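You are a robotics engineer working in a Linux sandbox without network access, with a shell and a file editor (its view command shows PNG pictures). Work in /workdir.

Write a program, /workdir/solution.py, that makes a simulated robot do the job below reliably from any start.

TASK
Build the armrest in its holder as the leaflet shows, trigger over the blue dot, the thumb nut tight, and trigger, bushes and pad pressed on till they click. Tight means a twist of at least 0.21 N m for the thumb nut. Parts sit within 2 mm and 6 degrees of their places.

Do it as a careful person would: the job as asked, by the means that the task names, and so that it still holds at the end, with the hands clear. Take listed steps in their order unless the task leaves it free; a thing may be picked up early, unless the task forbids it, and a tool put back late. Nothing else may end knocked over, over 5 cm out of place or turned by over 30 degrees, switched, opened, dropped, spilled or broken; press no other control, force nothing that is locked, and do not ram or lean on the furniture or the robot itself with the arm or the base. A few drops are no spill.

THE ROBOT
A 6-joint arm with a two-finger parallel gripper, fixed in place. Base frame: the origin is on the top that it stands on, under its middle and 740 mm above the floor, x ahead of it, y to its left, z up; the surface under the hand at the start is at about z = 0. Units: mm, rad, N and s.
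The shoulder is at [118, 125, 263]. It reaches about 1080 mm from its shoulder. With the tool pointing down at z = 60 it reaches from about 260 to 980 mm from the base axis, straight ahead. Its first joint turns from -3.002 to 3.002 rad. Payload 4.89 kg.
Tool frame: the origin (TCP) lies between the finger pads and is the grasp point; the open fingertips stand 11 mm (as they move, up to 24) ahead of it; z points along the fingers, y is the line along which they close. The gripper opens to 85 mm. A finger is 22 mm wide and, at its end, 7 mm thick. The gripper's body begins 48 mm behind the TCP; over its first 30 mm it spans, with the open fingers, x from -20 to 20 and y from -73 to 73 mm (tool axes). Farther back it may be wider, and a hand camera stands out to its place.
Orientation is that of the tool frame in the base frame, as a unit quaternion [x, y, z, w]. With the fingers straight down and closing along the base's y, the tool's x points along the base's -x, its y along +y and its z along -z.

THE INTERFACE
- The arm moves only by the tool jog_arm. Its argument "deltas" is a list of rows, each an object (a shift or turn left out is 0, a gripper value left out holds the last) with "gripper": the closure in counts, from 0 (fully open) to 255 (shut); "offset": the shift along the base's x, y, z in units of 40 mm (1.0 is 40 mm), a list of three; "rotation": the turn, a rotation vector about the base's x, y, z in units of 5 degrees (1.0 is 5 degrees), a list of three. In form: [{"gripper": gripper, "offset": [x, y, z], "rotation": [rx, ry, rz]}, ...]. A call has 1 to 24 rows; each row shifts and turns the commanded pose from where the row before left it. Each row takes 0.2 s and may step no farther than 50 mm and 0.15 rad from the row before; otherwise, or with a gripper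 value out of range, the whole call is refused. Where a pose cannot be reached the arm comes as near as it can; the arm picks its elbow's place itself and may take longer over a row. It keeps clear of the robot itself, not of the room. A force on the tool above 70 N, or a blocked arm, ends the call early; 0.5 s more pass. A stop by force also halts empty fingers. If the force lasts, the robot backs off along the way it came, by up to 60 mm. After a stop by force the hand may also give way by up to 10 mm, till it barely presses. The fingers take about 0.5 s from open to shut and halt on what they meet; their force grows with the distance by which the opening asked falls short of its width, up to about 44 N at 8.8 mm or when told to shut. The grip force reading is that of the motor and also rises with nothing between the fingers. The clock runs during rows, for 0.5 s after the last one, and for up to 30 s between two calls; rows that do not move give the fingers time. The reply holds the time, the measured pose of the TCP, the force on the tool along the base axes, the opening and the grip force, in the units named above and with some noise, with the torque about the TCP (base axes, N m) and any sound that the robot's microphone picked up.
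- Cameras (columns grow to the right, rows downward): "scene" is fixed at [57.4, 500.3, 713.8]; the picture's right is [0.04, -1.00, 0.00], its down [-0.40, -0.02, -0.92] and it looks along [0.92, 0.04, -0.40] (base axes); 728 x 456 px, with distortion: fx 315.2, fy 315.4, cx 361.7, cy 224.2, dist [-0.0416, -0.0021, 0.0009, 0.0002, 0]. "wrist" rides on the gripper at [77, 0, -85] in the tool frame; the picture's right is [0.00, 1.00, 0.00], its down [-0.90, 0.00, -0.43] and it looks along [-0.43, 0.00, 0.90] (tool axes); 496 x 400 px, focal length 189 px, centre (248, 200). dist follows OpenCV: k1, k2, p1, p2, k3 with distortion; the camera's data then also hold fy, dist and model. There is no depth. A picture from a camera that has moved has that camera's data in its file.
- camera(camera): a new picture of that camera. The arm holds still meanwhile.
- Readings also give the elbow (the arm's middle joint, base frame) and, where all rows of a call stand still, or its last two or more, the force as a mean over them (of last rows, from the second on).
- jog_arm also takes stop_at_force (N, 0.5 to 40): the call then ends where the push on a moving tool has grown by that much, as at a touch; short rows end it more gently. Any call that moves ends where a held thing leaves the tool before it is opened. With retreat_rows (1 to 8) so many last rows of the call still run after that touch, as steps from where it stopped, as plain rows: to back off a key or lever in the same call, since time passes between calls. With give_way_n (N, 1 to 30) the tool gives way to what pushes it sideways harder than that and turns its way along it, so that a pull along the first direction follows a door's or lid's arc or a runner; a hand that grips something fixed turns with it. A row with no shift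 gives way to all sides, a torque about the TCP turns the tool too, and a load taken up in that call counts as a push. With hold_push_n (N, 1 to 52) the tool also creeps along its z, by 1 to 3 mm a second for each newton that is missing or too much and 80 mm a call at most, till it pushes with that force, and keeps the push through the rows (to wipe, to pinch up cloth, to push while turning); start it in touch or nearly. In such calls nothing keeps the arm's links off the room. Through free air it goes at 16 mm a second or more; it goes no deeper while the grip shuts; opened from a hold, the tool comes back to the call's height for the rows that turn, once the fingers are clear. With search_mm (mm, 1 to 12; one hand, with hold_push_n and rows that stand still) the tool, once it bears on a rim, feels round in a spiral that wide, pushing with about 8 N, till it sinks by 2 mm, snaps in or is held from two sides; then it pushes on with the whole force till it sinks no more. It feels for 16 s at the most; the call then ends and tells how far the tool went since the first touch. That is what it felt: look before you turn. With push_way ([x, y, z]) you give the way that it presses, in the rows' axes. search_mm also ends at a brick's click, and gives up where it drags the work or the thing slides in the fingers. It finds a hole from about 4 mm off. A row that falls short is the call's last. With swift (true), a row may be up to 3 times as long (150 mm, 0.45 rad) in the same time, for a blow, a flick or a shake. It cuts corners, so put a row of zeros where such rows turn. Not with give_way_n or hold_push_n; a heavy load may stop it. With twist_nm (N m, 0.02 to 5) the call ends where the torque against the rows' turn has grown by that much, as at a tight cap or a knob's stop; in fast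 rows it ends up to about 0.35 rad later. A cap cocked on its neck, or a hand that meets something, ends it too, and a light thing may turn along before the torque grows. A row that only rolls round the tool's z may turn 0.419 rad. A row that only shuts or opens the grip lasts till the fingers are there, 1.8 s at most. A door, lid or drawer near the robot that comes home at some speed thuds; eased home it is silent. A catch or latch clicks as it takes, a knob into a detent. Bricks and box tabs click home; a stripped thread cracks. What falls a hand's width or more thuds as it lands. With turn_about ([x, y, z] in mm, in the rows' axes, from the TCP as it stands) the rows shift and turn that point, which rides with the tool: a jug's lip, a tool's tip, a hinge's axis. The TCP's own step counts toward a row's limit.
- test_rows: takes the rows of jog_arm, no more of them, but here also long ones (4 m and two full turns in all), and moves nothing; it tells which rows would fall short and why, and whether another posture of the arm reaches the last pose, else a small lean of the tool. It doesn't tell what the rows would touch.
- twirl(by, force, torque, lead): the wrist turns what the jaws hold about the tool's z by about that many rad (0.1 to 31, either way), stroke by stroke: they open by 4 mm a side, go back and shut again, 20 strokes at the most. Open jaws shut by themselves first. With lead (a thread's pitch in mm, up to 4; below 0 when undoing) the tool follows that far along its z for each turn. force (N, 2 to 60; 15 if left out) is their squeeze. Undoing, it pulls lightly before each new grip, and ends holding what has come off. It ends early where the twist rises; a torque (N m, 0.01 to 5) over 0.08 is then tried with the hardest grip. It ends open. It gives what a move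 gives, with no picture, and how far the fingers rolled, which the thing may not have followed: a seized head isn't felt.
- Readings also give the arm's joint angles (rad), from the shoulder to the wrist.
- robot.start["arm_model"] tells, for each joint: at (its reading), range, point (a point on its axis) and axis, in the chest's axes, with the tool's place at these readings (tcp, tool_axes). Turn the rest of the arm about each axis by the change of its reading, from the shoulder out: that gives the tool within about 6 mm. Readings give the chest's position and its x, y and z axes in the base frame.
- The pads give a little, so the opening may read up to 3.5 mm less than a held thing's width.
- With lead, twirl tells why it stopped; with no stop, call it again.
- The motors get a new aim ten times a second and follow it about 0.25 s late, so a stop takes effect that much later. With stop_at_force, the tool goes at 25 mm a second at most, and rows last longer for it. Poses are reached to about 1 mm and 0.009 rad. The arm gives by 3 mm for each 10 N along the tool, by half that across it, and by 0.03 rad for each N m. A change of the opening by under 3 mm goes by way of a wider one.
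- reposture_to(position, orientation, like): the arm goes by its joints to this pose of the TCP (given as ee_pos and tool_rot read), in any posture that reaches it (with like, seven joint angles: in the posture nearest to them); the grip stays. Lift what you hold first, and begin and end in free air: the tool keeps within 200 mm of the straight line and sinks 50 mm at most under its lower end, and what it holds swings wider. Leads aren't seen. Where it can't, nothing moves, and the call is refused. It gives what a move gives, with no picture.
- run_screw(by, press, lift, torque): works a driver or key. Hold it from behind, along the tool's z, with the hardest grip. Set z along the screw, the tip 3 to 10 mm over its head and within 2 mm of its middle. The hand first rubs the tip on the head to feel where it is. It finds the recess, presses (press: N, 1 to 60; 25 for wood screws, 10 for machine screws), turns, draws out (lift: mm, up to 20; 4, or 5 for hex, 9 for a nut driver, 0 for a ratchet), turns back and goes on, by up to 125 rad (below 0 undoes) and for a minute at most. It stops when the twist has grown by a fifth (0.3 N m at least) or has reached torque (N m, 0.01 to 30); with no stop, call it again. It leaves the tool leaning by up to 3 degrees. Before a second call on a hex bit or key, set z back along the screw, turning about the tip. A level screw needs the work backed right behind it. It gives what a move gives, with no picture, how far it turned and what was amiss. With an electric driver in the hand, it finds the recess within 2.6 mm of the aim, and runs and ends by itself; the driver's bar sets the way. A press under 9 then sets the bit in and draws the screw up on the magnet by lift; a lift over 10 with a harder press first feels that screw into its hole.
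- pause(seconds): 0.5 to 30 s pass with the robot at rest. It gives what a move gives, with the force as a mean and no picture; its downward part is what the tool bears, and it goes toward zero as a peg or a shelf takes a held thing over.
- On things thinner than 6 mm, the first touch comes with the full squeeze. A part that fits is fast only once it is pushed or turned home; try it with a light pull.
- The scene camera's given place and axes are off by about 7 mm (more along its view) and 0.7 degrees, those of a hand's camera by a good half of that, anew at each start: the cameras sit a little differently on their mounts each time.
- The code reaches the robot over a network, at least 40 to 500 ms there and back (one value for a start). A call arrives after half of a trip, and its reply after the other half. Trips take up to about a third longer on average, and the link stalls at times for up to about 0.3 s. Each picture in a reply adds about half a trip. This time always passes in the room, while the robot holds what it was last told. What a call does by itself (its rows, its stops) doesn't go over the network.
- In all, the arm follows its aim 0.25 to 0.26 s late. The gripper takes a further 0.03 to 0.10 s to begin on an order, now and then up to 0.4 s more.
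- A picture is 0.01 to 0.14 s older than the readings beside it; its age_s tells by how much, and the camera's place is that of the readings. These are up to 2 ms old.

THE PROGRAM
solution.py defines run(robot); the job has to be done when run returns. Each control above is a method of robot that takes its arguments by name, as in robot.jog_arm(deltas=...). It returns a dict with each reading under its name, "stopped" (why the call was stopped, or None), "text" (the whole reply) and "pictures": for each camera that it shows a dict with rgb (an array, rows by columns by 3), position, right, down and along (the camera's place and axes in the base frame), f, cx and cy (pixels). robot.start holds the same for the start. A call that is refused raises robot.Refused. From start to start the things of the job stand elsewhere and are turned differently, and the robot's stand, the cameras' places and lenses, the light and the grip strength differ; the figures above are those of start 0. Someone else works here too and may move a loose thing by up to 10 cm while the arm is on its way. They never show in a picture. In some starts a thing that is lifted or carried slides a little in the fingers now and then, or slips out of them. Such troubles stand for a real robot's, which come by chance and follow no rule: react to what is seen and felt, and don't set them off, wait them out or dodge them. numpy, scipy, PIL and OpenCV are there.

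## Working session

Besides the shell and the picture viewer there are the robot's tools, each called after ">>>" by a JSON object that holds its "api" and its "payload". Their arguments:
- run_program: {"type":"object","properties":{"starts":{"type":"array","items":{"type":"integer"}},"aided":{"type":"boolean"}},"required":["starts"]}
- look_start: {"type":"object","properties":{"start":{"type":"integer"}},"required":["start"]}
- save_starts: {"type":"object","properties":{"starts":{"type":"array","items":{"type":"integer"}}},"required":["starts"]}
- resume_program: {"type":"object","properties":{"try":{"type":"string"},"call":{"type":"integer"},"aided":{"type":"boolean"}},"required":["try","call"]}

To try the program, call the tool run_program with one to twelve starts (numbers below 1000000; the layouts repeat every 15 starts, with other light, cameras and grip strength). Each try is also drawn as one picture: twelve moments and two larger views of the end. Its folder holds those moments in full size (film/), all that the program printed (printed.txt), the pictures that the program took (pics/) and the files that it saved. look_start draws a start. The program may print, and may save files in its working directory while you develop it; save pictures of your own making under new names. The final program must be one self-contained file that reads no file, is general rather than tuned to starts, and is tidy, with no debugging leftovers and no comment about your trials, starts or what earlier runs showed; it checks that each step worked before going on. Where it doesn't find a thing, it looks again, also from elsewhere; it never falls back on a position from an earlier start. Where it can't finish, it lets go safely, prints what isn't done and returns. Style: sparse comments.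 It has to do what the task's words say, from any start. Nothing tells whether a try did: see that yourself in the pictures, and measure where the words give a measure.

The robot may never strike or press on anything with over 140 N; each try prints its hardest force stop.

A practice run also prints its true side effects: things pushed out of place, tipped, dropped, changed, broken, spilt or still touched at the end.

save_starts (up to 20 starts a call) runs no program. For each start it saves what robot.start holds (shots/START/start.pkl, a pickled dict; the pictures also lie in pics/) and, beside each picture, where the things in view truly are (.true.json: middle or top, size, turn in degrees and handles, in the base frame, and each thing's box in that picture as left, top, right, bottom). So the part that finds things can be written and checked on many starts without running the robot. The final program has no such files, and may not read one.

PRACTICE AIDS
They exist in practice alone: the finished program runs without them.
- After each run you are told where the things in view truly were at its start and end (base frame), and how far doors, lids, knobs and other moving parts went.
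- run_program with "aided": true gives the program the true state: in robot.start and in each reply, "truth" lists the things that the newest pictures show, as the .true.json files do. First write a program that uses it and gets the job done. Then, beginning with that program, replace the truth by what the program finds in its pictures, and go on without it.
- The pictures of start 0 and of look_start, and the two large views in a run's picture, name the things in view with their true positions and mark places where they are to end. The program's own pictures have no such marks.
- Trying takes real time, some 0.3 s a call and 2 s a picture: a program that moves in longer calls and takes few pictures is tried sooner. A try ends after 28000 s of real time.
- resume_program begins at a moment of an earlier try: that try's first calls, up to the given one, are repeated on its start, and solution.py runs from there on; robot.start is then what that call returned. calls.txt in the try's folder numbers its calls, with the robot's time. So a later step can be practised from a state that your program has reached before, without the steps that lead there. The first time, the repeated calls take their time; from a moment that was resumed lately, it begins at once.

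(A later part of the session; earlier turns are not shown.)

View /workdir/v/o15.png

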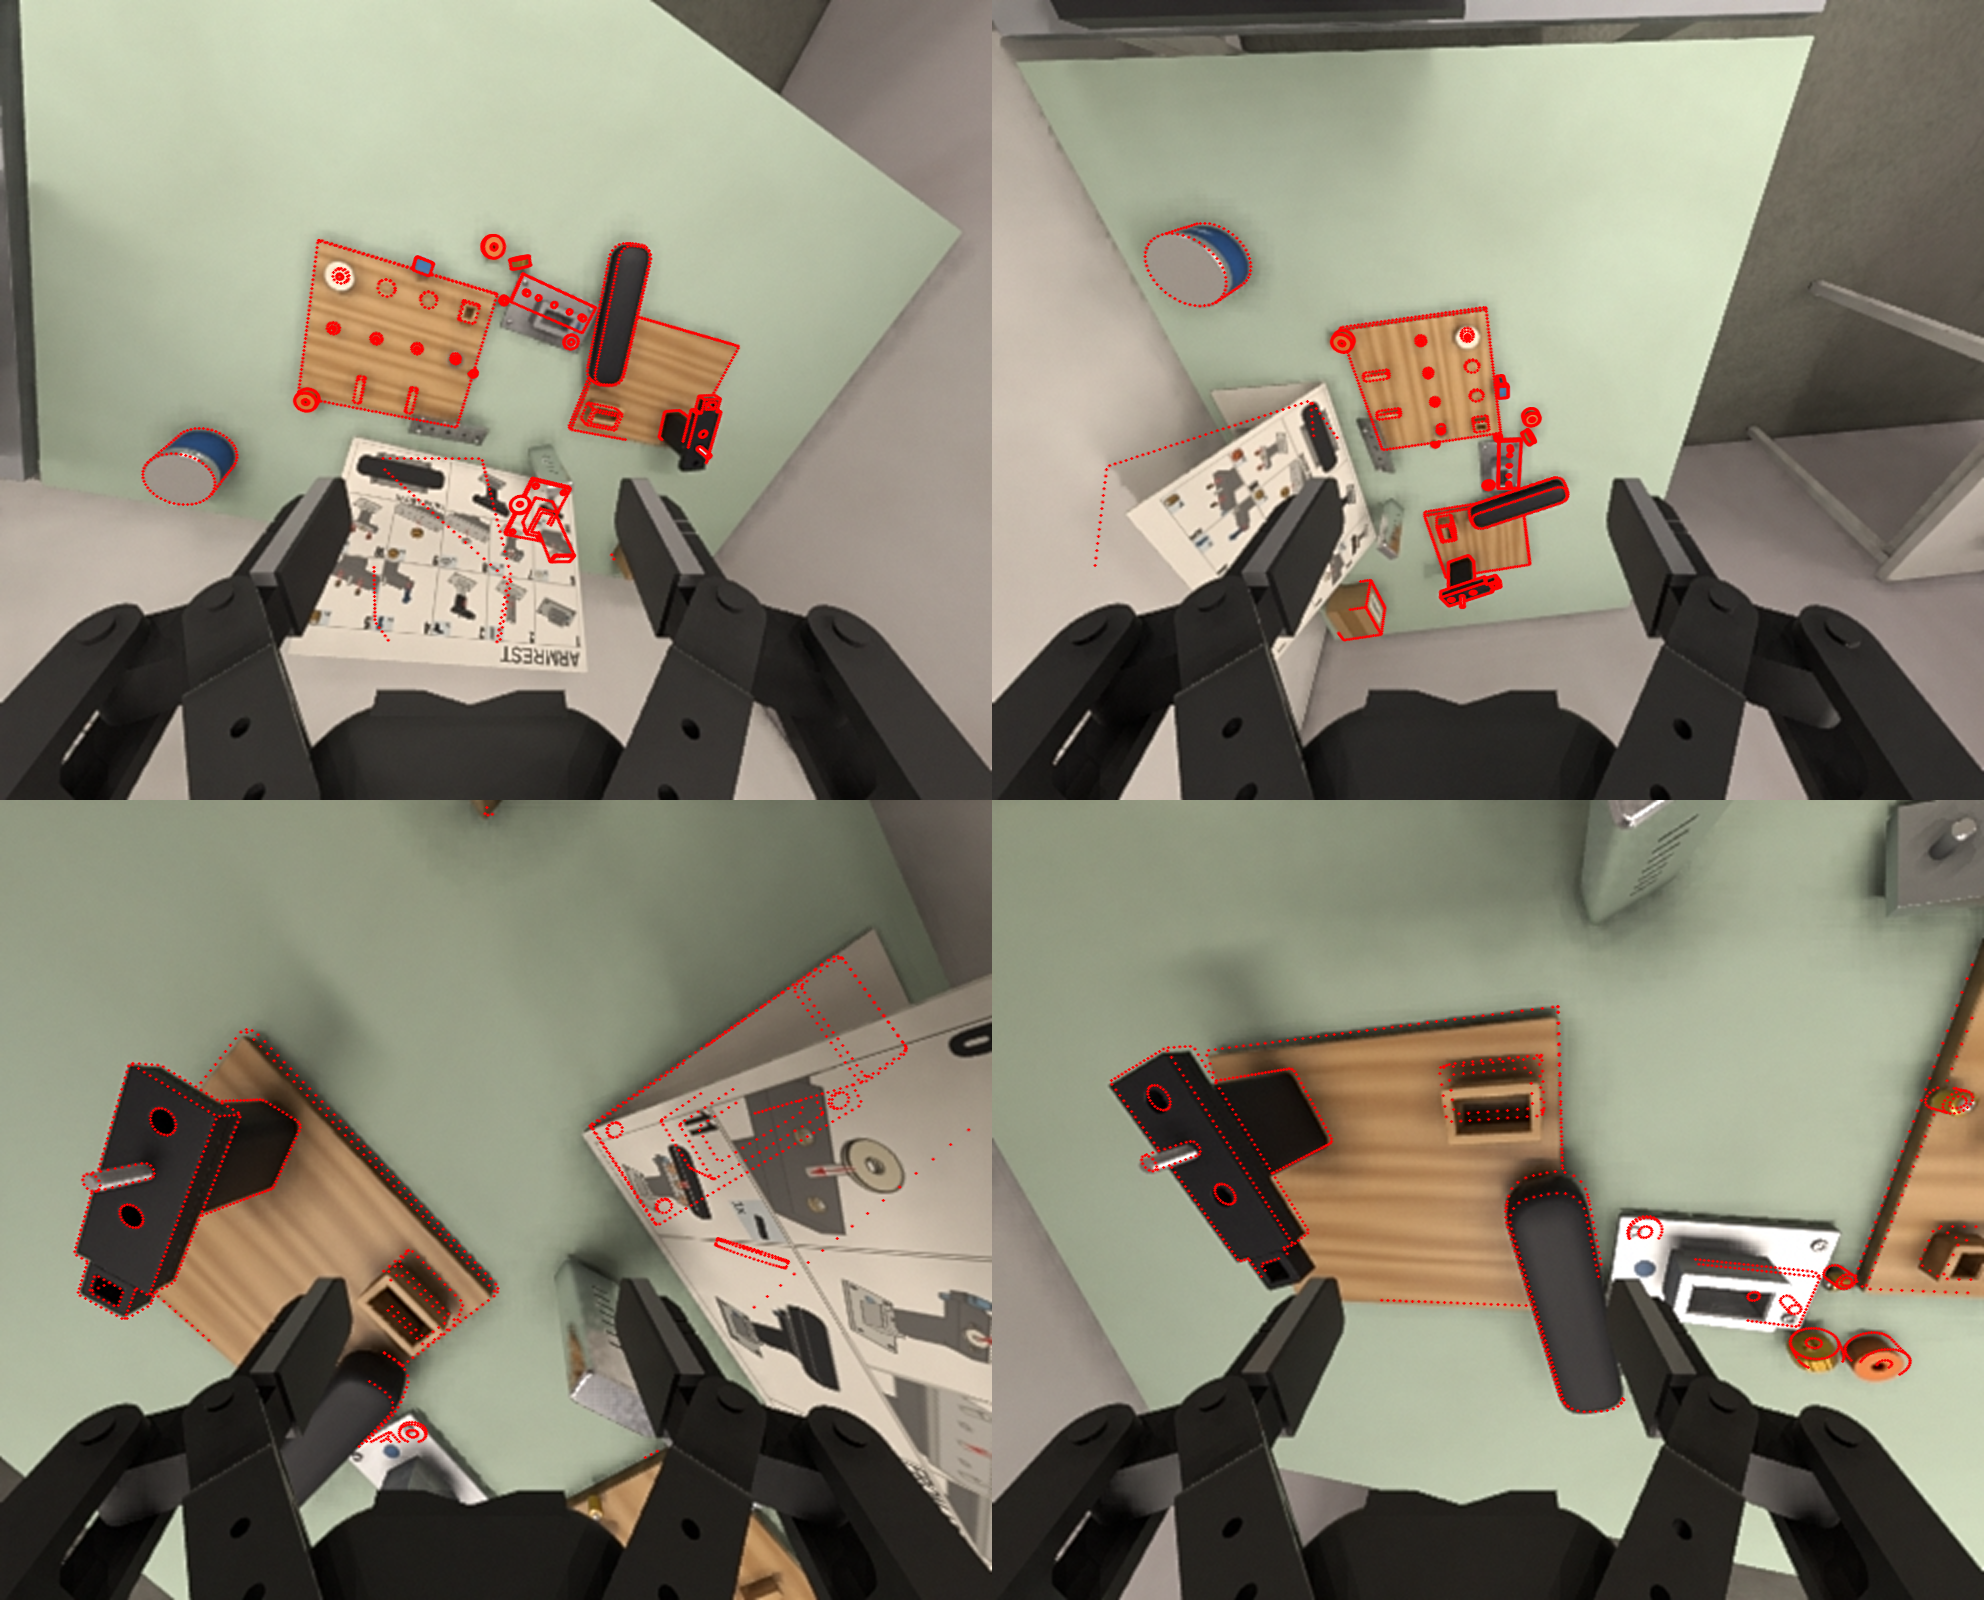

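```bash
cd /workdir && ls -la . src dev && wc -l src/*.py dev/*.py && cat src/a_geometry.py src/b_parts.py
```

```text
.:
total 116
drwxr-xr-x  9 agent agent  4096 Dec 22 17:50 .
drwxr-xr-x 22 root  root   4096 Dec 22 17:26 ..
drwxr-xr-x  2 agent agent  4096 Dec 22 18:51 dev
drwxr-xr-x  2 agent agent  4096 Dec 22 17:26 pics
drwxr-xr-x 36 agent agent  4096 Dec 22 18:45 runs
drwxr-xr-x 17 agent agent  4096 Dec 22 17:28 shots
-rw-r--r--  1 agent agent 74399 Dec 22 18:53 solution.py
drwxr-xr-x  2 agent agent  4096 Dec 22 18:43 src
drwxr-xr-x  3 agent agent  4096 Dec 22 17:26 start0
drwxr-xr-x  2 agent agent  4096 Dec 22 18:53 v

dev:
total 1932
drwxr-xr-x 2 agent agent   4096 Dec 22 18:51 .
drwxr-xr-x 9 agent agent   4096 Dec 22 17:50 ..
-rw-r--r-- 1 agent agent   3062 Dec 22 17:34 base0.py
-rw-r--r-- 1 agent agent   2643 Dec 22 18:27 d1.py
-rw-r--r-- 1 agent agent    622 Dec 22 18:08 d2.py
-rw-r--r-- 1 agent agent    717 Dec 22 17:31 e1.py
-rw-r--r-- 1 agent agent   2595 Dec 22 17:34 e2.py
-rw-r--r-- 1 agent agent   1456 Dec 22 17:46 e3.py
-rw-r--r-- 1 agent agent 249636 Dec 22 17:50 f1.pkl
-rw-r--r-- 1 agent agent    952 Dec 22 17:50 f1.py
-rw-r--r-- 1 agent agent 756604 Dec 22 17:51 f2.pkl
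-rw-r--r-- 1 agent agent   1256 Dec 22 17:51 f2.py
-rw-r--r-- 1 agent agent 748111 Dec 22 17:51 f3.pkl
-rw-r--r-- 1 agent agent    793 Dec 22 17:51 f3.py
-rw-r--r-- 1 agent agent   1064 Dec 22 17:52 f4.py
-rw-r--r-- 1 agent agent   1529 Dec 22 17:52 f5.py
-rw-r--r-- 1 agent agent   1867 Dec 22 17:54 f6.py
-rw-r--r-- 1 agent agent    744 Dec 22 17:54 f7.py
-rw-r--r-- 1 agent agent    688 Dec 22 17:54 f8.py
-rw-r--r-- 1 agent agent   4248 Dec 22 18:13 harness.py
-rwxr-xr-x 1 agent agent    301 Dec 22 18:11 lg.sh
-rw-r--r-- 1 agent agent   7208 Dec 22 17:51 mdl.py
-rwxr-xr-x 1 agent agent    112 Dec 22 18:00 mk.sh
-rw-r--r-- 1 agent agent   2427 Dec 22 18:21 p1.py
-rw-r--r-- 1 agent agent    750 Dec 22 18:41 s1.py
-rw-r--r-- 1 agent agent    738 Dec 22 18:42 s2.py
-rw-r--r-- 1 agent agent   2173 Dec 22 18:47 s3.py
-rw-r--r-- 1 agent agent    893 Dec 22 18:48 s4.py
-rw-r--r-- 1 agent agent   1106 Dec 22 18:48 s5.py
-rw-r--r-- 1 agent agent   2327 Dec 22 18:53 s6.py
-rw-r--r-- 1 agent agent  73603 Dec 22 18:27 selfrows.pkl
-rw-r--r-- 1 agent agent    396 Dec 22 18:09 sh.py
-rw-r--r-- 1 agent agent    514 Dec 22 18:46 sv.py
-rw-r--r-- 1 agent agent    989 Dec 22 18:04 t1.py
-rw-r--r-- 1 agent agent   2193 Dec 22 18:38 t2.py
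-rw-r--r-- 1 agent agent    977 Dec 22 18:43 t3.py
-rw-r--r-- 1 agent agent    768 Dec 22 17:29 tr.py
-rw-r--r-- 1 agent agent    995 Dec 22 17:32 vz.py

src:
total 88
drwxr-xr-x 2 agent agent  4096 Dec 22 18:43 .
drwxr-xr-x 9 agent agent  4096 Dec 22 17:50 ..
-rw-r--r-- 1 agent agent  6821 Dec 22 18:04 a_geometry.py
-rw-r--r-- 1 agent agent  8570 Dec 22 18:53 b_parts.py
-rw-r--r-- 1 agent agent  9987 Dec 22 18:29 c_arm.py
-rw-r--r-- 1 agent agent 10082 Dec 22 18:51 d_vision.py
-rw-r--r-- 1 agent agent 11608 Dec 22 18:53 e_find.py
-rw-r--r-- 1 agent agent 15892 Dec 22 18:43 f_plan.py
-rw-r--r-- 1 agent agent  4764 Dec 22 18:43 g_skills.py
   189 src/a_geometry.py
   185 src/b_parts.py
   211 src/c_arm.py
   207 src/d_vision.py
   218 src/e_find.py
   312 src/f_plan.py
   115 src/g_skills.py
    61 dev/base0.py
    43 dev/d1.py
    13 dev/d2.py
    14 dev/e1.py
    44 dev/e2.py
    27 dev/e3.py
    14 dev/f1.py
    16 dev/f2.py
    14 dev/f3.py
    15 dev/f4.py
    16 dev/f5.py
    24 dev/f6.py
    14 dev/f7.py
    12 dev/f8.py
    73 dev/harness.py
   106 dev/mdl.py
    36 dev/p1.py
    13 dev/s1.py
    11 dev/s2.py
    26 dev/s3.py
    13 dev/s4.py
    19 dev/s5.py
    31 dev/s6.py
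     8 dev/sh.py
    10 dev/sv.py
    14 dev/t1.py
    26 dev/t2.py
    18 dev/t3.py
    15 dev/tr.py
    17 dev/vz.py
  2200 total
"""Builds the armrest in its holder, from parts that lie about on the table.

The hand camera finds each part by its colour and fits a model of it to the edges in several
pictures. Grips and paths are planned against those models, and each part is felt into its place.
Units are mm, rad and N. A pose is a 4 x 4 matrix.
"""
import itertools

import cv2
import numpy as np
from scipy import ndimage
from scipy.spatial import ConvexHull
from scipy.spatial.transform import Rotation

cv2.setNumThreads(1)
X, Y, Z = np.eye(3)
DEG = np.pi / 180


# ---------------------------------------------------------------- geometry

def norm(v):
    return np.linalg.norm(v, axis=-1)


def unit(v):
    v = np.asarray(v, float)
    return v / (norm(v)[..., None] + 1e-12)


def turn(vector):
    return cv2.Rodrigues(np.asarray(vector, float).reshape(3, 1))[0]


def turn_of(R):
    return Rotation.from_matrix(R).as_rotvec()


def turn_between(a, b):
    axis = np.cross(a, b)
    if norm(axis) < 1e-9:
        axis = 1e-9 * unit(np.cross(a, [0.3, 0.5, 0.8]))
    return turn(unit(axis * 1e9) * np.arctan2(norm(axis), np.dot(a, b)))


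def angle_between(a, b):
    return np.arccos(np.clip(np.sum(unit(a) * unit(b), -1), -1, 1))


def pose(p=(0, 0, 0), R=None):
    T = np.eye(4)
    T[:3, 3] = p
    if R is not None:
        T[:3, :3] = R
    return T


def inverse(T):
    return pose(-T[:3, 3] @ T[:3, :3], T[:3, :3].T)


def apply(T, points):
    return np.asarray(points, float) @ T[:3, :3].T + T[:3, 3]


def shifted(T, offset):
    return pose(offset) @ T


def turned(T, vector, centre):
    R = turn(vector)
    return pose(centre + R @ (T[:3, 3] - centre), R @ T[:3, :3])


def circle(radius, x=0.0, y=0.0, count=24):
    a = np.arange(count) * 2 * np.pi / count
    return np.stack([x + radius * np.cos(a), y + radius * np.sin(a)], 1)


def rectangle(length, width, x=0.0, y=0.0, radius=0.0):
    steps = np.linspace(0, np.pi / 2, 4 if radius < 10 else 6) if radius else [0.0]
    return np.array([[x + sx * (length / 2 - radius) + radius * np.cos(a + k * np.pi / 2),
                      y + sy * (width / 2 - radius) + radius * np.sin(a + k * np.pi / 2)]
                     for k, (sx, sy) in enumerate([(1, 1), (-1, 1), (-1, -1), (1, -1)]) for a in steps])


def at_height(outline, z):
    return np.column_stack([outline, np.full(len(outline), float(z))])


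class Solid:
    """A convex body."""

    def __init__(self, corners, colour=None):
        self.corners = np.asarray(corners, float)
        self.colour = colour
        self.hull = ConvexHull(self.corners)
        equations = self.hull.equations
        self.planes = equations[np.unique(np.round(equations, 4) + 0.0, axis=0, return_index=True)[1]]
        self.middle = (self.corners.min(0) + self.corners.max(0)) / 2
        self.radius = norm(self.corners - self.middle).max()

    def edges(self):
        normals, found = self.hull.equations[:, :3], {}
        for i, (triangle, others) in enumerate(zip(self.hull.simplices, self.hull.neighbors)):
            for k, j in enumerate(others):
                if i < j and normals[i] @ normals[j] < 0.99999:
                    found[tuple(sorted(np.delete(triangle, k)))] = normals[i], normals[j]
        return [(self.corners[a], self.corners[b], *found[a, b]) for a, b in sorted(found)]

    def distance(self, points):
        return (points @ self.planes[:, :3].T + self.planes[:, 3]).max(-1)

    def hides(self, points, eye):
        """Whether the body stands between the eye and each point."""
        start = points @ self.planes[:, :3].T + self.planes[:, 3] + 0.15
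        rate = (eye - points) @ self.planes[:, :3].T
        t = -start / np.where(np.abs(rate) < 1e-9, 1e-9, rate)
        enter = np.where(rate <= -1e-9, t, 0).max(1)
        leave = np.where(rate > -1e-9, t, 1).min(1)
        return leave > np.maximum(enter, 0) + 1e-4


def prism(outline, bottom, top, colour=None):
    return Solid(np.vstack([at_height(outline, bottom), at_height(outline, top)]), colour)


def loft(levels, colour=None):
    return Solid(np.vstack([at_height(outline, z) for outline, z in levels]), colour)


def mark(outline, z, up=1):
    """A closed line on a level face, such as the rim of a hole."""
    return at_height(outline, z), Z * up


class Shape:
    """Convex bodies and marks, with points along all edges that may show in a picture."""

    def __init__(self, solids, marks=(), spacing=3.0):
        self.solids = solids
        self.corners = np.vstack([s.corners for s in solids])
        self.low, self.high = self.corners.min(0), self.corners.max(0)
        self.middle = (self.low + self.high) / 2
        self.radius = norm(self.corners - self.middle).max()
        edges = [edge for s in solids for edge in s.edges()]
        for line, normal in marks:
            ends = zip(line, np.roll(line, -1, 0)) if len(line) > 2 else [line]
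            edges += [(a, b, normal, normal) for a, b in ends]
        rows = []
        for a, b, n1, n2 in edges:
            count = max(1, int(round(norm(b - a) / spacing)))
            weight = min(1.0, norm(b - a) / count / spacing)
            rows += [[*(a + (b - a) * (i + 0.5) / count), *unit(b - a), *n1, *n2, weight] for i in range(count)]
        rows = np.array(rows)
        p, n1, n2 = rows[:, :3], rows[:, 6:9], rows[:, 9:12]
        square = np.abs(np.sum(n1 * n2, 1)) < 0.1
        seam = square & ~self.contains(p + 0.1 * (n1 + n2)) & (
            self.contains(p + 0.1 * (n1 - n2)) | self.contains(p + 0.1 * (n2 - n1)))
        self.keep = ~seam
        rows = rows[self.keep]
        self.points, self.tangents, self.n1, self.n2 = (rows[:, i:i + 3] for i in (0, 3, 6, 9))
        self.weights = rows[:, 12]
        cosine = np.sum(self.n1 * self.n2, 1)
        self.sharp = (cosine < 0.8) | (cosine > 0.99999)

    def distance(self, points):
        return np.min([s.distance(points) for s in self.solids], 0)

    def contains(self, points):
        return self.distance(points) < 0

    def hides(self, points, eye):
        hidden = np.zeros(len(points), bool)
        rays = points - eye
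        for s in self.solids:
            t = np.clip(rays @ (s.middle - eye) / np.sum(rays * rays, 1), 0, 1)
            near = ~hidden & (norm(eye + t[:, None] * rays - s.middle) < s.radius)
            if near.any():
                hidden[near] = s.hides(points[near], eye)
        return hidden

    def visible_edges(self, eye):
        """Indices of the edge points that the eye sees, and whether each is on an outline."""
        rays = eye - self.points
        front1, front2 = np.sum(rays * self.n1, 1) > 0, np.sum(rays * self.n2, 1) > 0
        index = np.flatnonzero((front1 != front2) | (self.sharp & front1))
        index = index[~self.hides(self.points[index], eye)]
        return index, (front1 != front2)[index]


# ---------------------------------------------------------------- the things of the job
# A part's frame has its origin under its middle and z up, as it is built in. The holder's x
# points at the blue dot and the sleeve's x at the trigger's window.

BOARD_TOP = 12.0
HOLDER_PLATE_TOP = 8.0
SOCKET_TOP = 40.0
HEAD_TOP = 87.0
STUD_TOP = 112.0
WINDOW_X, PLUNGER_X, PIN_X, DOT_X = 80.0, 28.0, 50.0, 47.0


def block(x0, x1, y0, y1, z0, z1, colour=None):
    return prism(rectangle(x1 - x0, y1 - y0, (x0 + x1) / 2, (y0 + y1) / 2), z0, z1, colour)


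def peg(radius, x, y, z0, z1, colour=None):
    return prism(circle(radius, x, y, 12), z0, z1, colour)


def disc(radius, height, bore, colour):
    rims = [mark(circle(bore, count=16), height), mark(circle(bore, count=16), 0, -1)]
    return Shape([prism(circle(radius, count=28), 0.2, height - 0.1, colour)], rims, 2.0)


def column_shape():
    body, end = rectangle(45.6, 20.8, radius=3), rectangle(42.6, 17.8, radius=1.5)
    return Shape([loft([(end, 0), (body, 1.5), (body, 118.5), (end, 120)], "steel")])


def sleeve_shape():
    bars = [(68, 73.6, -14, 14), (86.4, 92, -14, 14), (73.6, 86.4, -14, -8.35), (73.6, 86.4, 8.35, 14)]
    solids = [prism(rectangle(57.4, 33.3, radius=4), 0, 72, "black"),
              block(-44.8, 68, -21.8, 21.8, 72, HEAD_TOP, "black"),
              peg(4, 0, 0, HEAD_TOP, STUD_TOP - 0.7, "steel")]
    solids += [block(*bar, 72, HEAD_TOP, "black") for bar in bars]
    return Shape(solids, [mark(circle(6.25, x), HEAD_TOP) for x in (-PLUNGER_X, PLUNGER_X)])


def trigger_shape():
    return Shape([prism(rectangle(11.6, 15.5), 0.3, 35, "blue"),
                  prism(rectangle(17.7, 23.5, radius=2.5), 35, 42.7, "blue")], spacing=2.0)


def plunger_shape():
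    ball = loft([(circle(3.3, count=10), 12), (circle(2.3, count=10), 14), (circle(0.8, count=10), 15)], "steel")
    return Shape([prism(circle(5.9, count=20), 0.3, 12, "brass"), ball], spacing=1.5)


def plate_shape():
    holes = [mark(circle(r, x, count=14), z, up) for r, x in [(3.95, -PLUNGER_X), (4.55, 0), (3.95, PLUNGER_X)]
             for z, up in [(7, 1), (0.2, -1)]]
    pins = [peg(4, x, 0, 7, 17.6, "steel") for x in (-PIN_X, PIN_X)]
    return Shape([block(-65, 65, -22, 22, 0.2, 7, "steel")] + pins, holes)


def pad_shape():
    levels = [(3, 0), (0, 3.3), (0, 22.3), (0.8, 26), (3.5, 29)]
    return Shape([loft([(rectangle(220 - 2 * i, 56 - 2 * i, radius=21 - i), z) for i, z in levels], "black")],
                 spacing=5.0)


def holder_shape():
    solids = [block(-69.7, 69.7, -41.9, 41.9, 0.3, HOLDER_PLATE_TOP, "steel"),
              prism(rectangle(64.3, 39.3, radius=1.5), HOLDER_PLATE_TOP, SOCKET_TOP, "steel")]
    solids += [peg(4.9, x, y, HOLDER_PLATE_TOP, 10.3, "steel") for x in (-59, 59) for y in (-31.5, 31.5)]
    marks = [mark(circle(8, DOT_X), HOLDER_PLATE_TOP), mark(rectangle(49.5, 24.5), SOCKET_TOP)]
    return Shape(solids, marks, 4.0)


def parts_board_shape():
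    solids = [block(-125, 125, -115, 115, 0.7, 11.5, "wood"), block(-101.5, -78.5, -93.5, -66.5, 11.5, 28, "wood")]
    for x, y, radius, shoulder, top in [(-90, -5, 7, 24, 28), (-30, -5, 8, 18, 23), (30, -5, 8, 18, 27),
                                        (90, -5, 8, 18, 27), (90, -80, 9.5, 24, 29)]:
        solids += [peg(radius, x, y, 11.5, shoulder, "wood"), peg(3.4, x, y, shoulder, top, "wood")]
    for side in (-1, 1):
        solids += [peg(12, 30 * side, -80, 11.5, 15, "wood"),
                   block(40 * side - 5, 40 * side + 5, 60, 100, 11.5, 24, "wood")]
    return Shape(solids, spacing=6.0)


def sleeve_board_shape():
    return Shape([block(-125, 125, -110, 110, 0.7, 11.5, "wood"), block(56, 114.5, 52.5, 84.5, 11.5, 37, "wood")],
                 [mark(rectangle(48, 23, 85.3, 68.5), 37)], 6.0)


def leaflet_shape():
    return Shape([Solid([[x, y, z] for x in (-210, 210) for y, z in [(-96, 0), (92, 265), (97, 262), (97, 0)]],
                        "paper")], spacing=12.0)


def rest_poses(shape, symmetry, reversible):
    """The ways in which a shape can lie on the table, the upright one first."""
    volumes = [solid.hull.volume for solid in shape.solids]
    centre = np.average([solid.middle for solid in shape.solids], 0, volumes)
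    hull, found = Solid(shape.corners), {}
    for plane in sorted(hull.planes, key=lambda plane: (plane[2], -abs(plane[:2]).max())):
        down, height = plane[:3], -(centre @ plane[:3] + plane[3])
        R = turn_between(down, -Z)
        foot = (hull.corners[np.abs(hull.corners @ down + plane[3]) < 0.05] - centre) @ R.T
        if -ConvexHull(foot[:, :2]).equations[:, 2].max() > 0.1 * height:
            x, y, z = np.round(down, 1)
            key = {0: (), 1: (x, y), 2: (abs(x), abs(y))}[symmetry] + (abs(z) if reversible else z,)
            found.setdefault(key, pose(height * Z - R @ centre, R))
    return list(found.values())


class Kind:
    """A sort of thing. Its symmetry is 1, 2 (a half turn about z) or 0 (round)."""

    def __init__(self, name, shape, symmetry, count=1, reversible=False, loose=True):
        self.name, self.shape, self.symmetry = name, shape, symmetry
        self.count, self.reversible = count, reversible
        self.colour = shape.solids[0].colour
        self.rests = rest_poses(shape, symmetry, reversible) if loose else [pose(-shape.middle * [1, 1, 0])]


COLUMN = Kind("column", column_shape(), 2, reversible=True)
SLEEVE = Kind("sleeve", sleeve_shape(), 1)
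TRIGGER = Kind("trigger", trigger_shape(), 2)
PLUNGER = Kind("ball plunger", plunger_shape(), 0, count=2)
RING = Kind("glide ring", disc(17.9, 4, 4.6, "white"), 0, reversible=True)
PLATE = Kind("swivel plate", plate_shape(), 2)
WASHER = Kind("washer", disc(11.8, 2.5, 4.8, "steel"), 0, reversible=True)
NUT = Kind("thumb nut", disc(14, 12, 4.6, "brass"), 0, reversible=True)
BUSH = Kind("pad bush", disc(14.9, 16, 4.4, "orange"), 0, count=2, reversible=True)
PAD = Kind("arm pad", pad_shape(), 2)
PARTS = [COLUMN, SLEEVE, TRIGGER, PLUNGER, RING, PLATE, WASHER, NUT, BUSH, PAD]

HOLDER = Kind("holder", holder_shape(), 1, loose=False)
PARTS_BOARD = Kind("parts board", parts_board_shape(), 1, loose=False)
SLEEVE_BOARD = Kind("sleeve board", sleeve_board_shape(), 1, loose=False)
LEAFLET = Kind("leaflet", leaflet_shape(), 1, loose=False)
TIN = Kind("grease tin", Shape([prism(circle(44), 0, 72, "tin")], spacing=6.0), 0, loose=False)
CARTON = Kind("carton", Shape([block(-70, 70, -50, 50, 0, 70, "wood")], spacing=6.0), 2, loose=False)
STAND = Kind("robot stand", Shape([block(-108, 165, -221, 128, 62, 101, "black"), peg(32, -75, -172, 101, 1200)],
                                  spacing=100.0), 1, loose=False)


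class Thing:
    def __init__(self, kind, T):
        self.kind, self.shape, self.pose = kind, kind.shape, T
        self.built_in = False

    @property
    def middle(self):
        return apply(self.pose, self.shape.middle)

    @property
    def up(self):
        return self.pose[:3, 2]

    @property
    def corners(self):
        return apply(self.pose, self.shape.corners)

    def distance(self, points, within=25.0):
        """Distance of each point from the thing; exact only up to the given range."""
        result = np.full(len(points), float(within))
        local = apply(inverse(self.pose), points)
        near = np.flatnonzero(((local > self.shape.low - within) & (local < self.shape.high + within)).all(1))
        local = local[near]
        for solid in self.shape.solids if len(near) else []:
            close = norm(local - solid.middle) < solid.radius + within
            if close.any():
                result[near[close]] = np.minimum(result[near[close]], solid.distance(local[close]))
        return result

    def span(self, places):
        """The thing's lowest and highest z over each place; the wrong way round where it is not there."""
        low, high = np.full(len(places), np.inf), np.full(len(places), -np.inf)
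        for solid in self.shape.solids:
            normals = solid.planes[:, :3] @ self.pose[:3, :3].T
            rise = np.where(np.abs(normals[:, 2]) < 1e-6, 1e-6, normals[:, 2])
            z = (normals @ self.pose[:3, 3] - solid.planes[:, 3] - places[:, :2] @ normals[:, :2].T) / rise
            bottom, top = z[:, rise < 0].max(1), z[:, rise > 0].min(1)
            hit = top > bottom
            low[hit], high[hit] = np.minimum(low, bottom)[hit], np.maximum(high, top)[hit]
        return low, high

    def hides(self, points, eye):
        back = inverse(self.pose)
        return self.shape.hides(apply(back, points), apply(back, eye))
```

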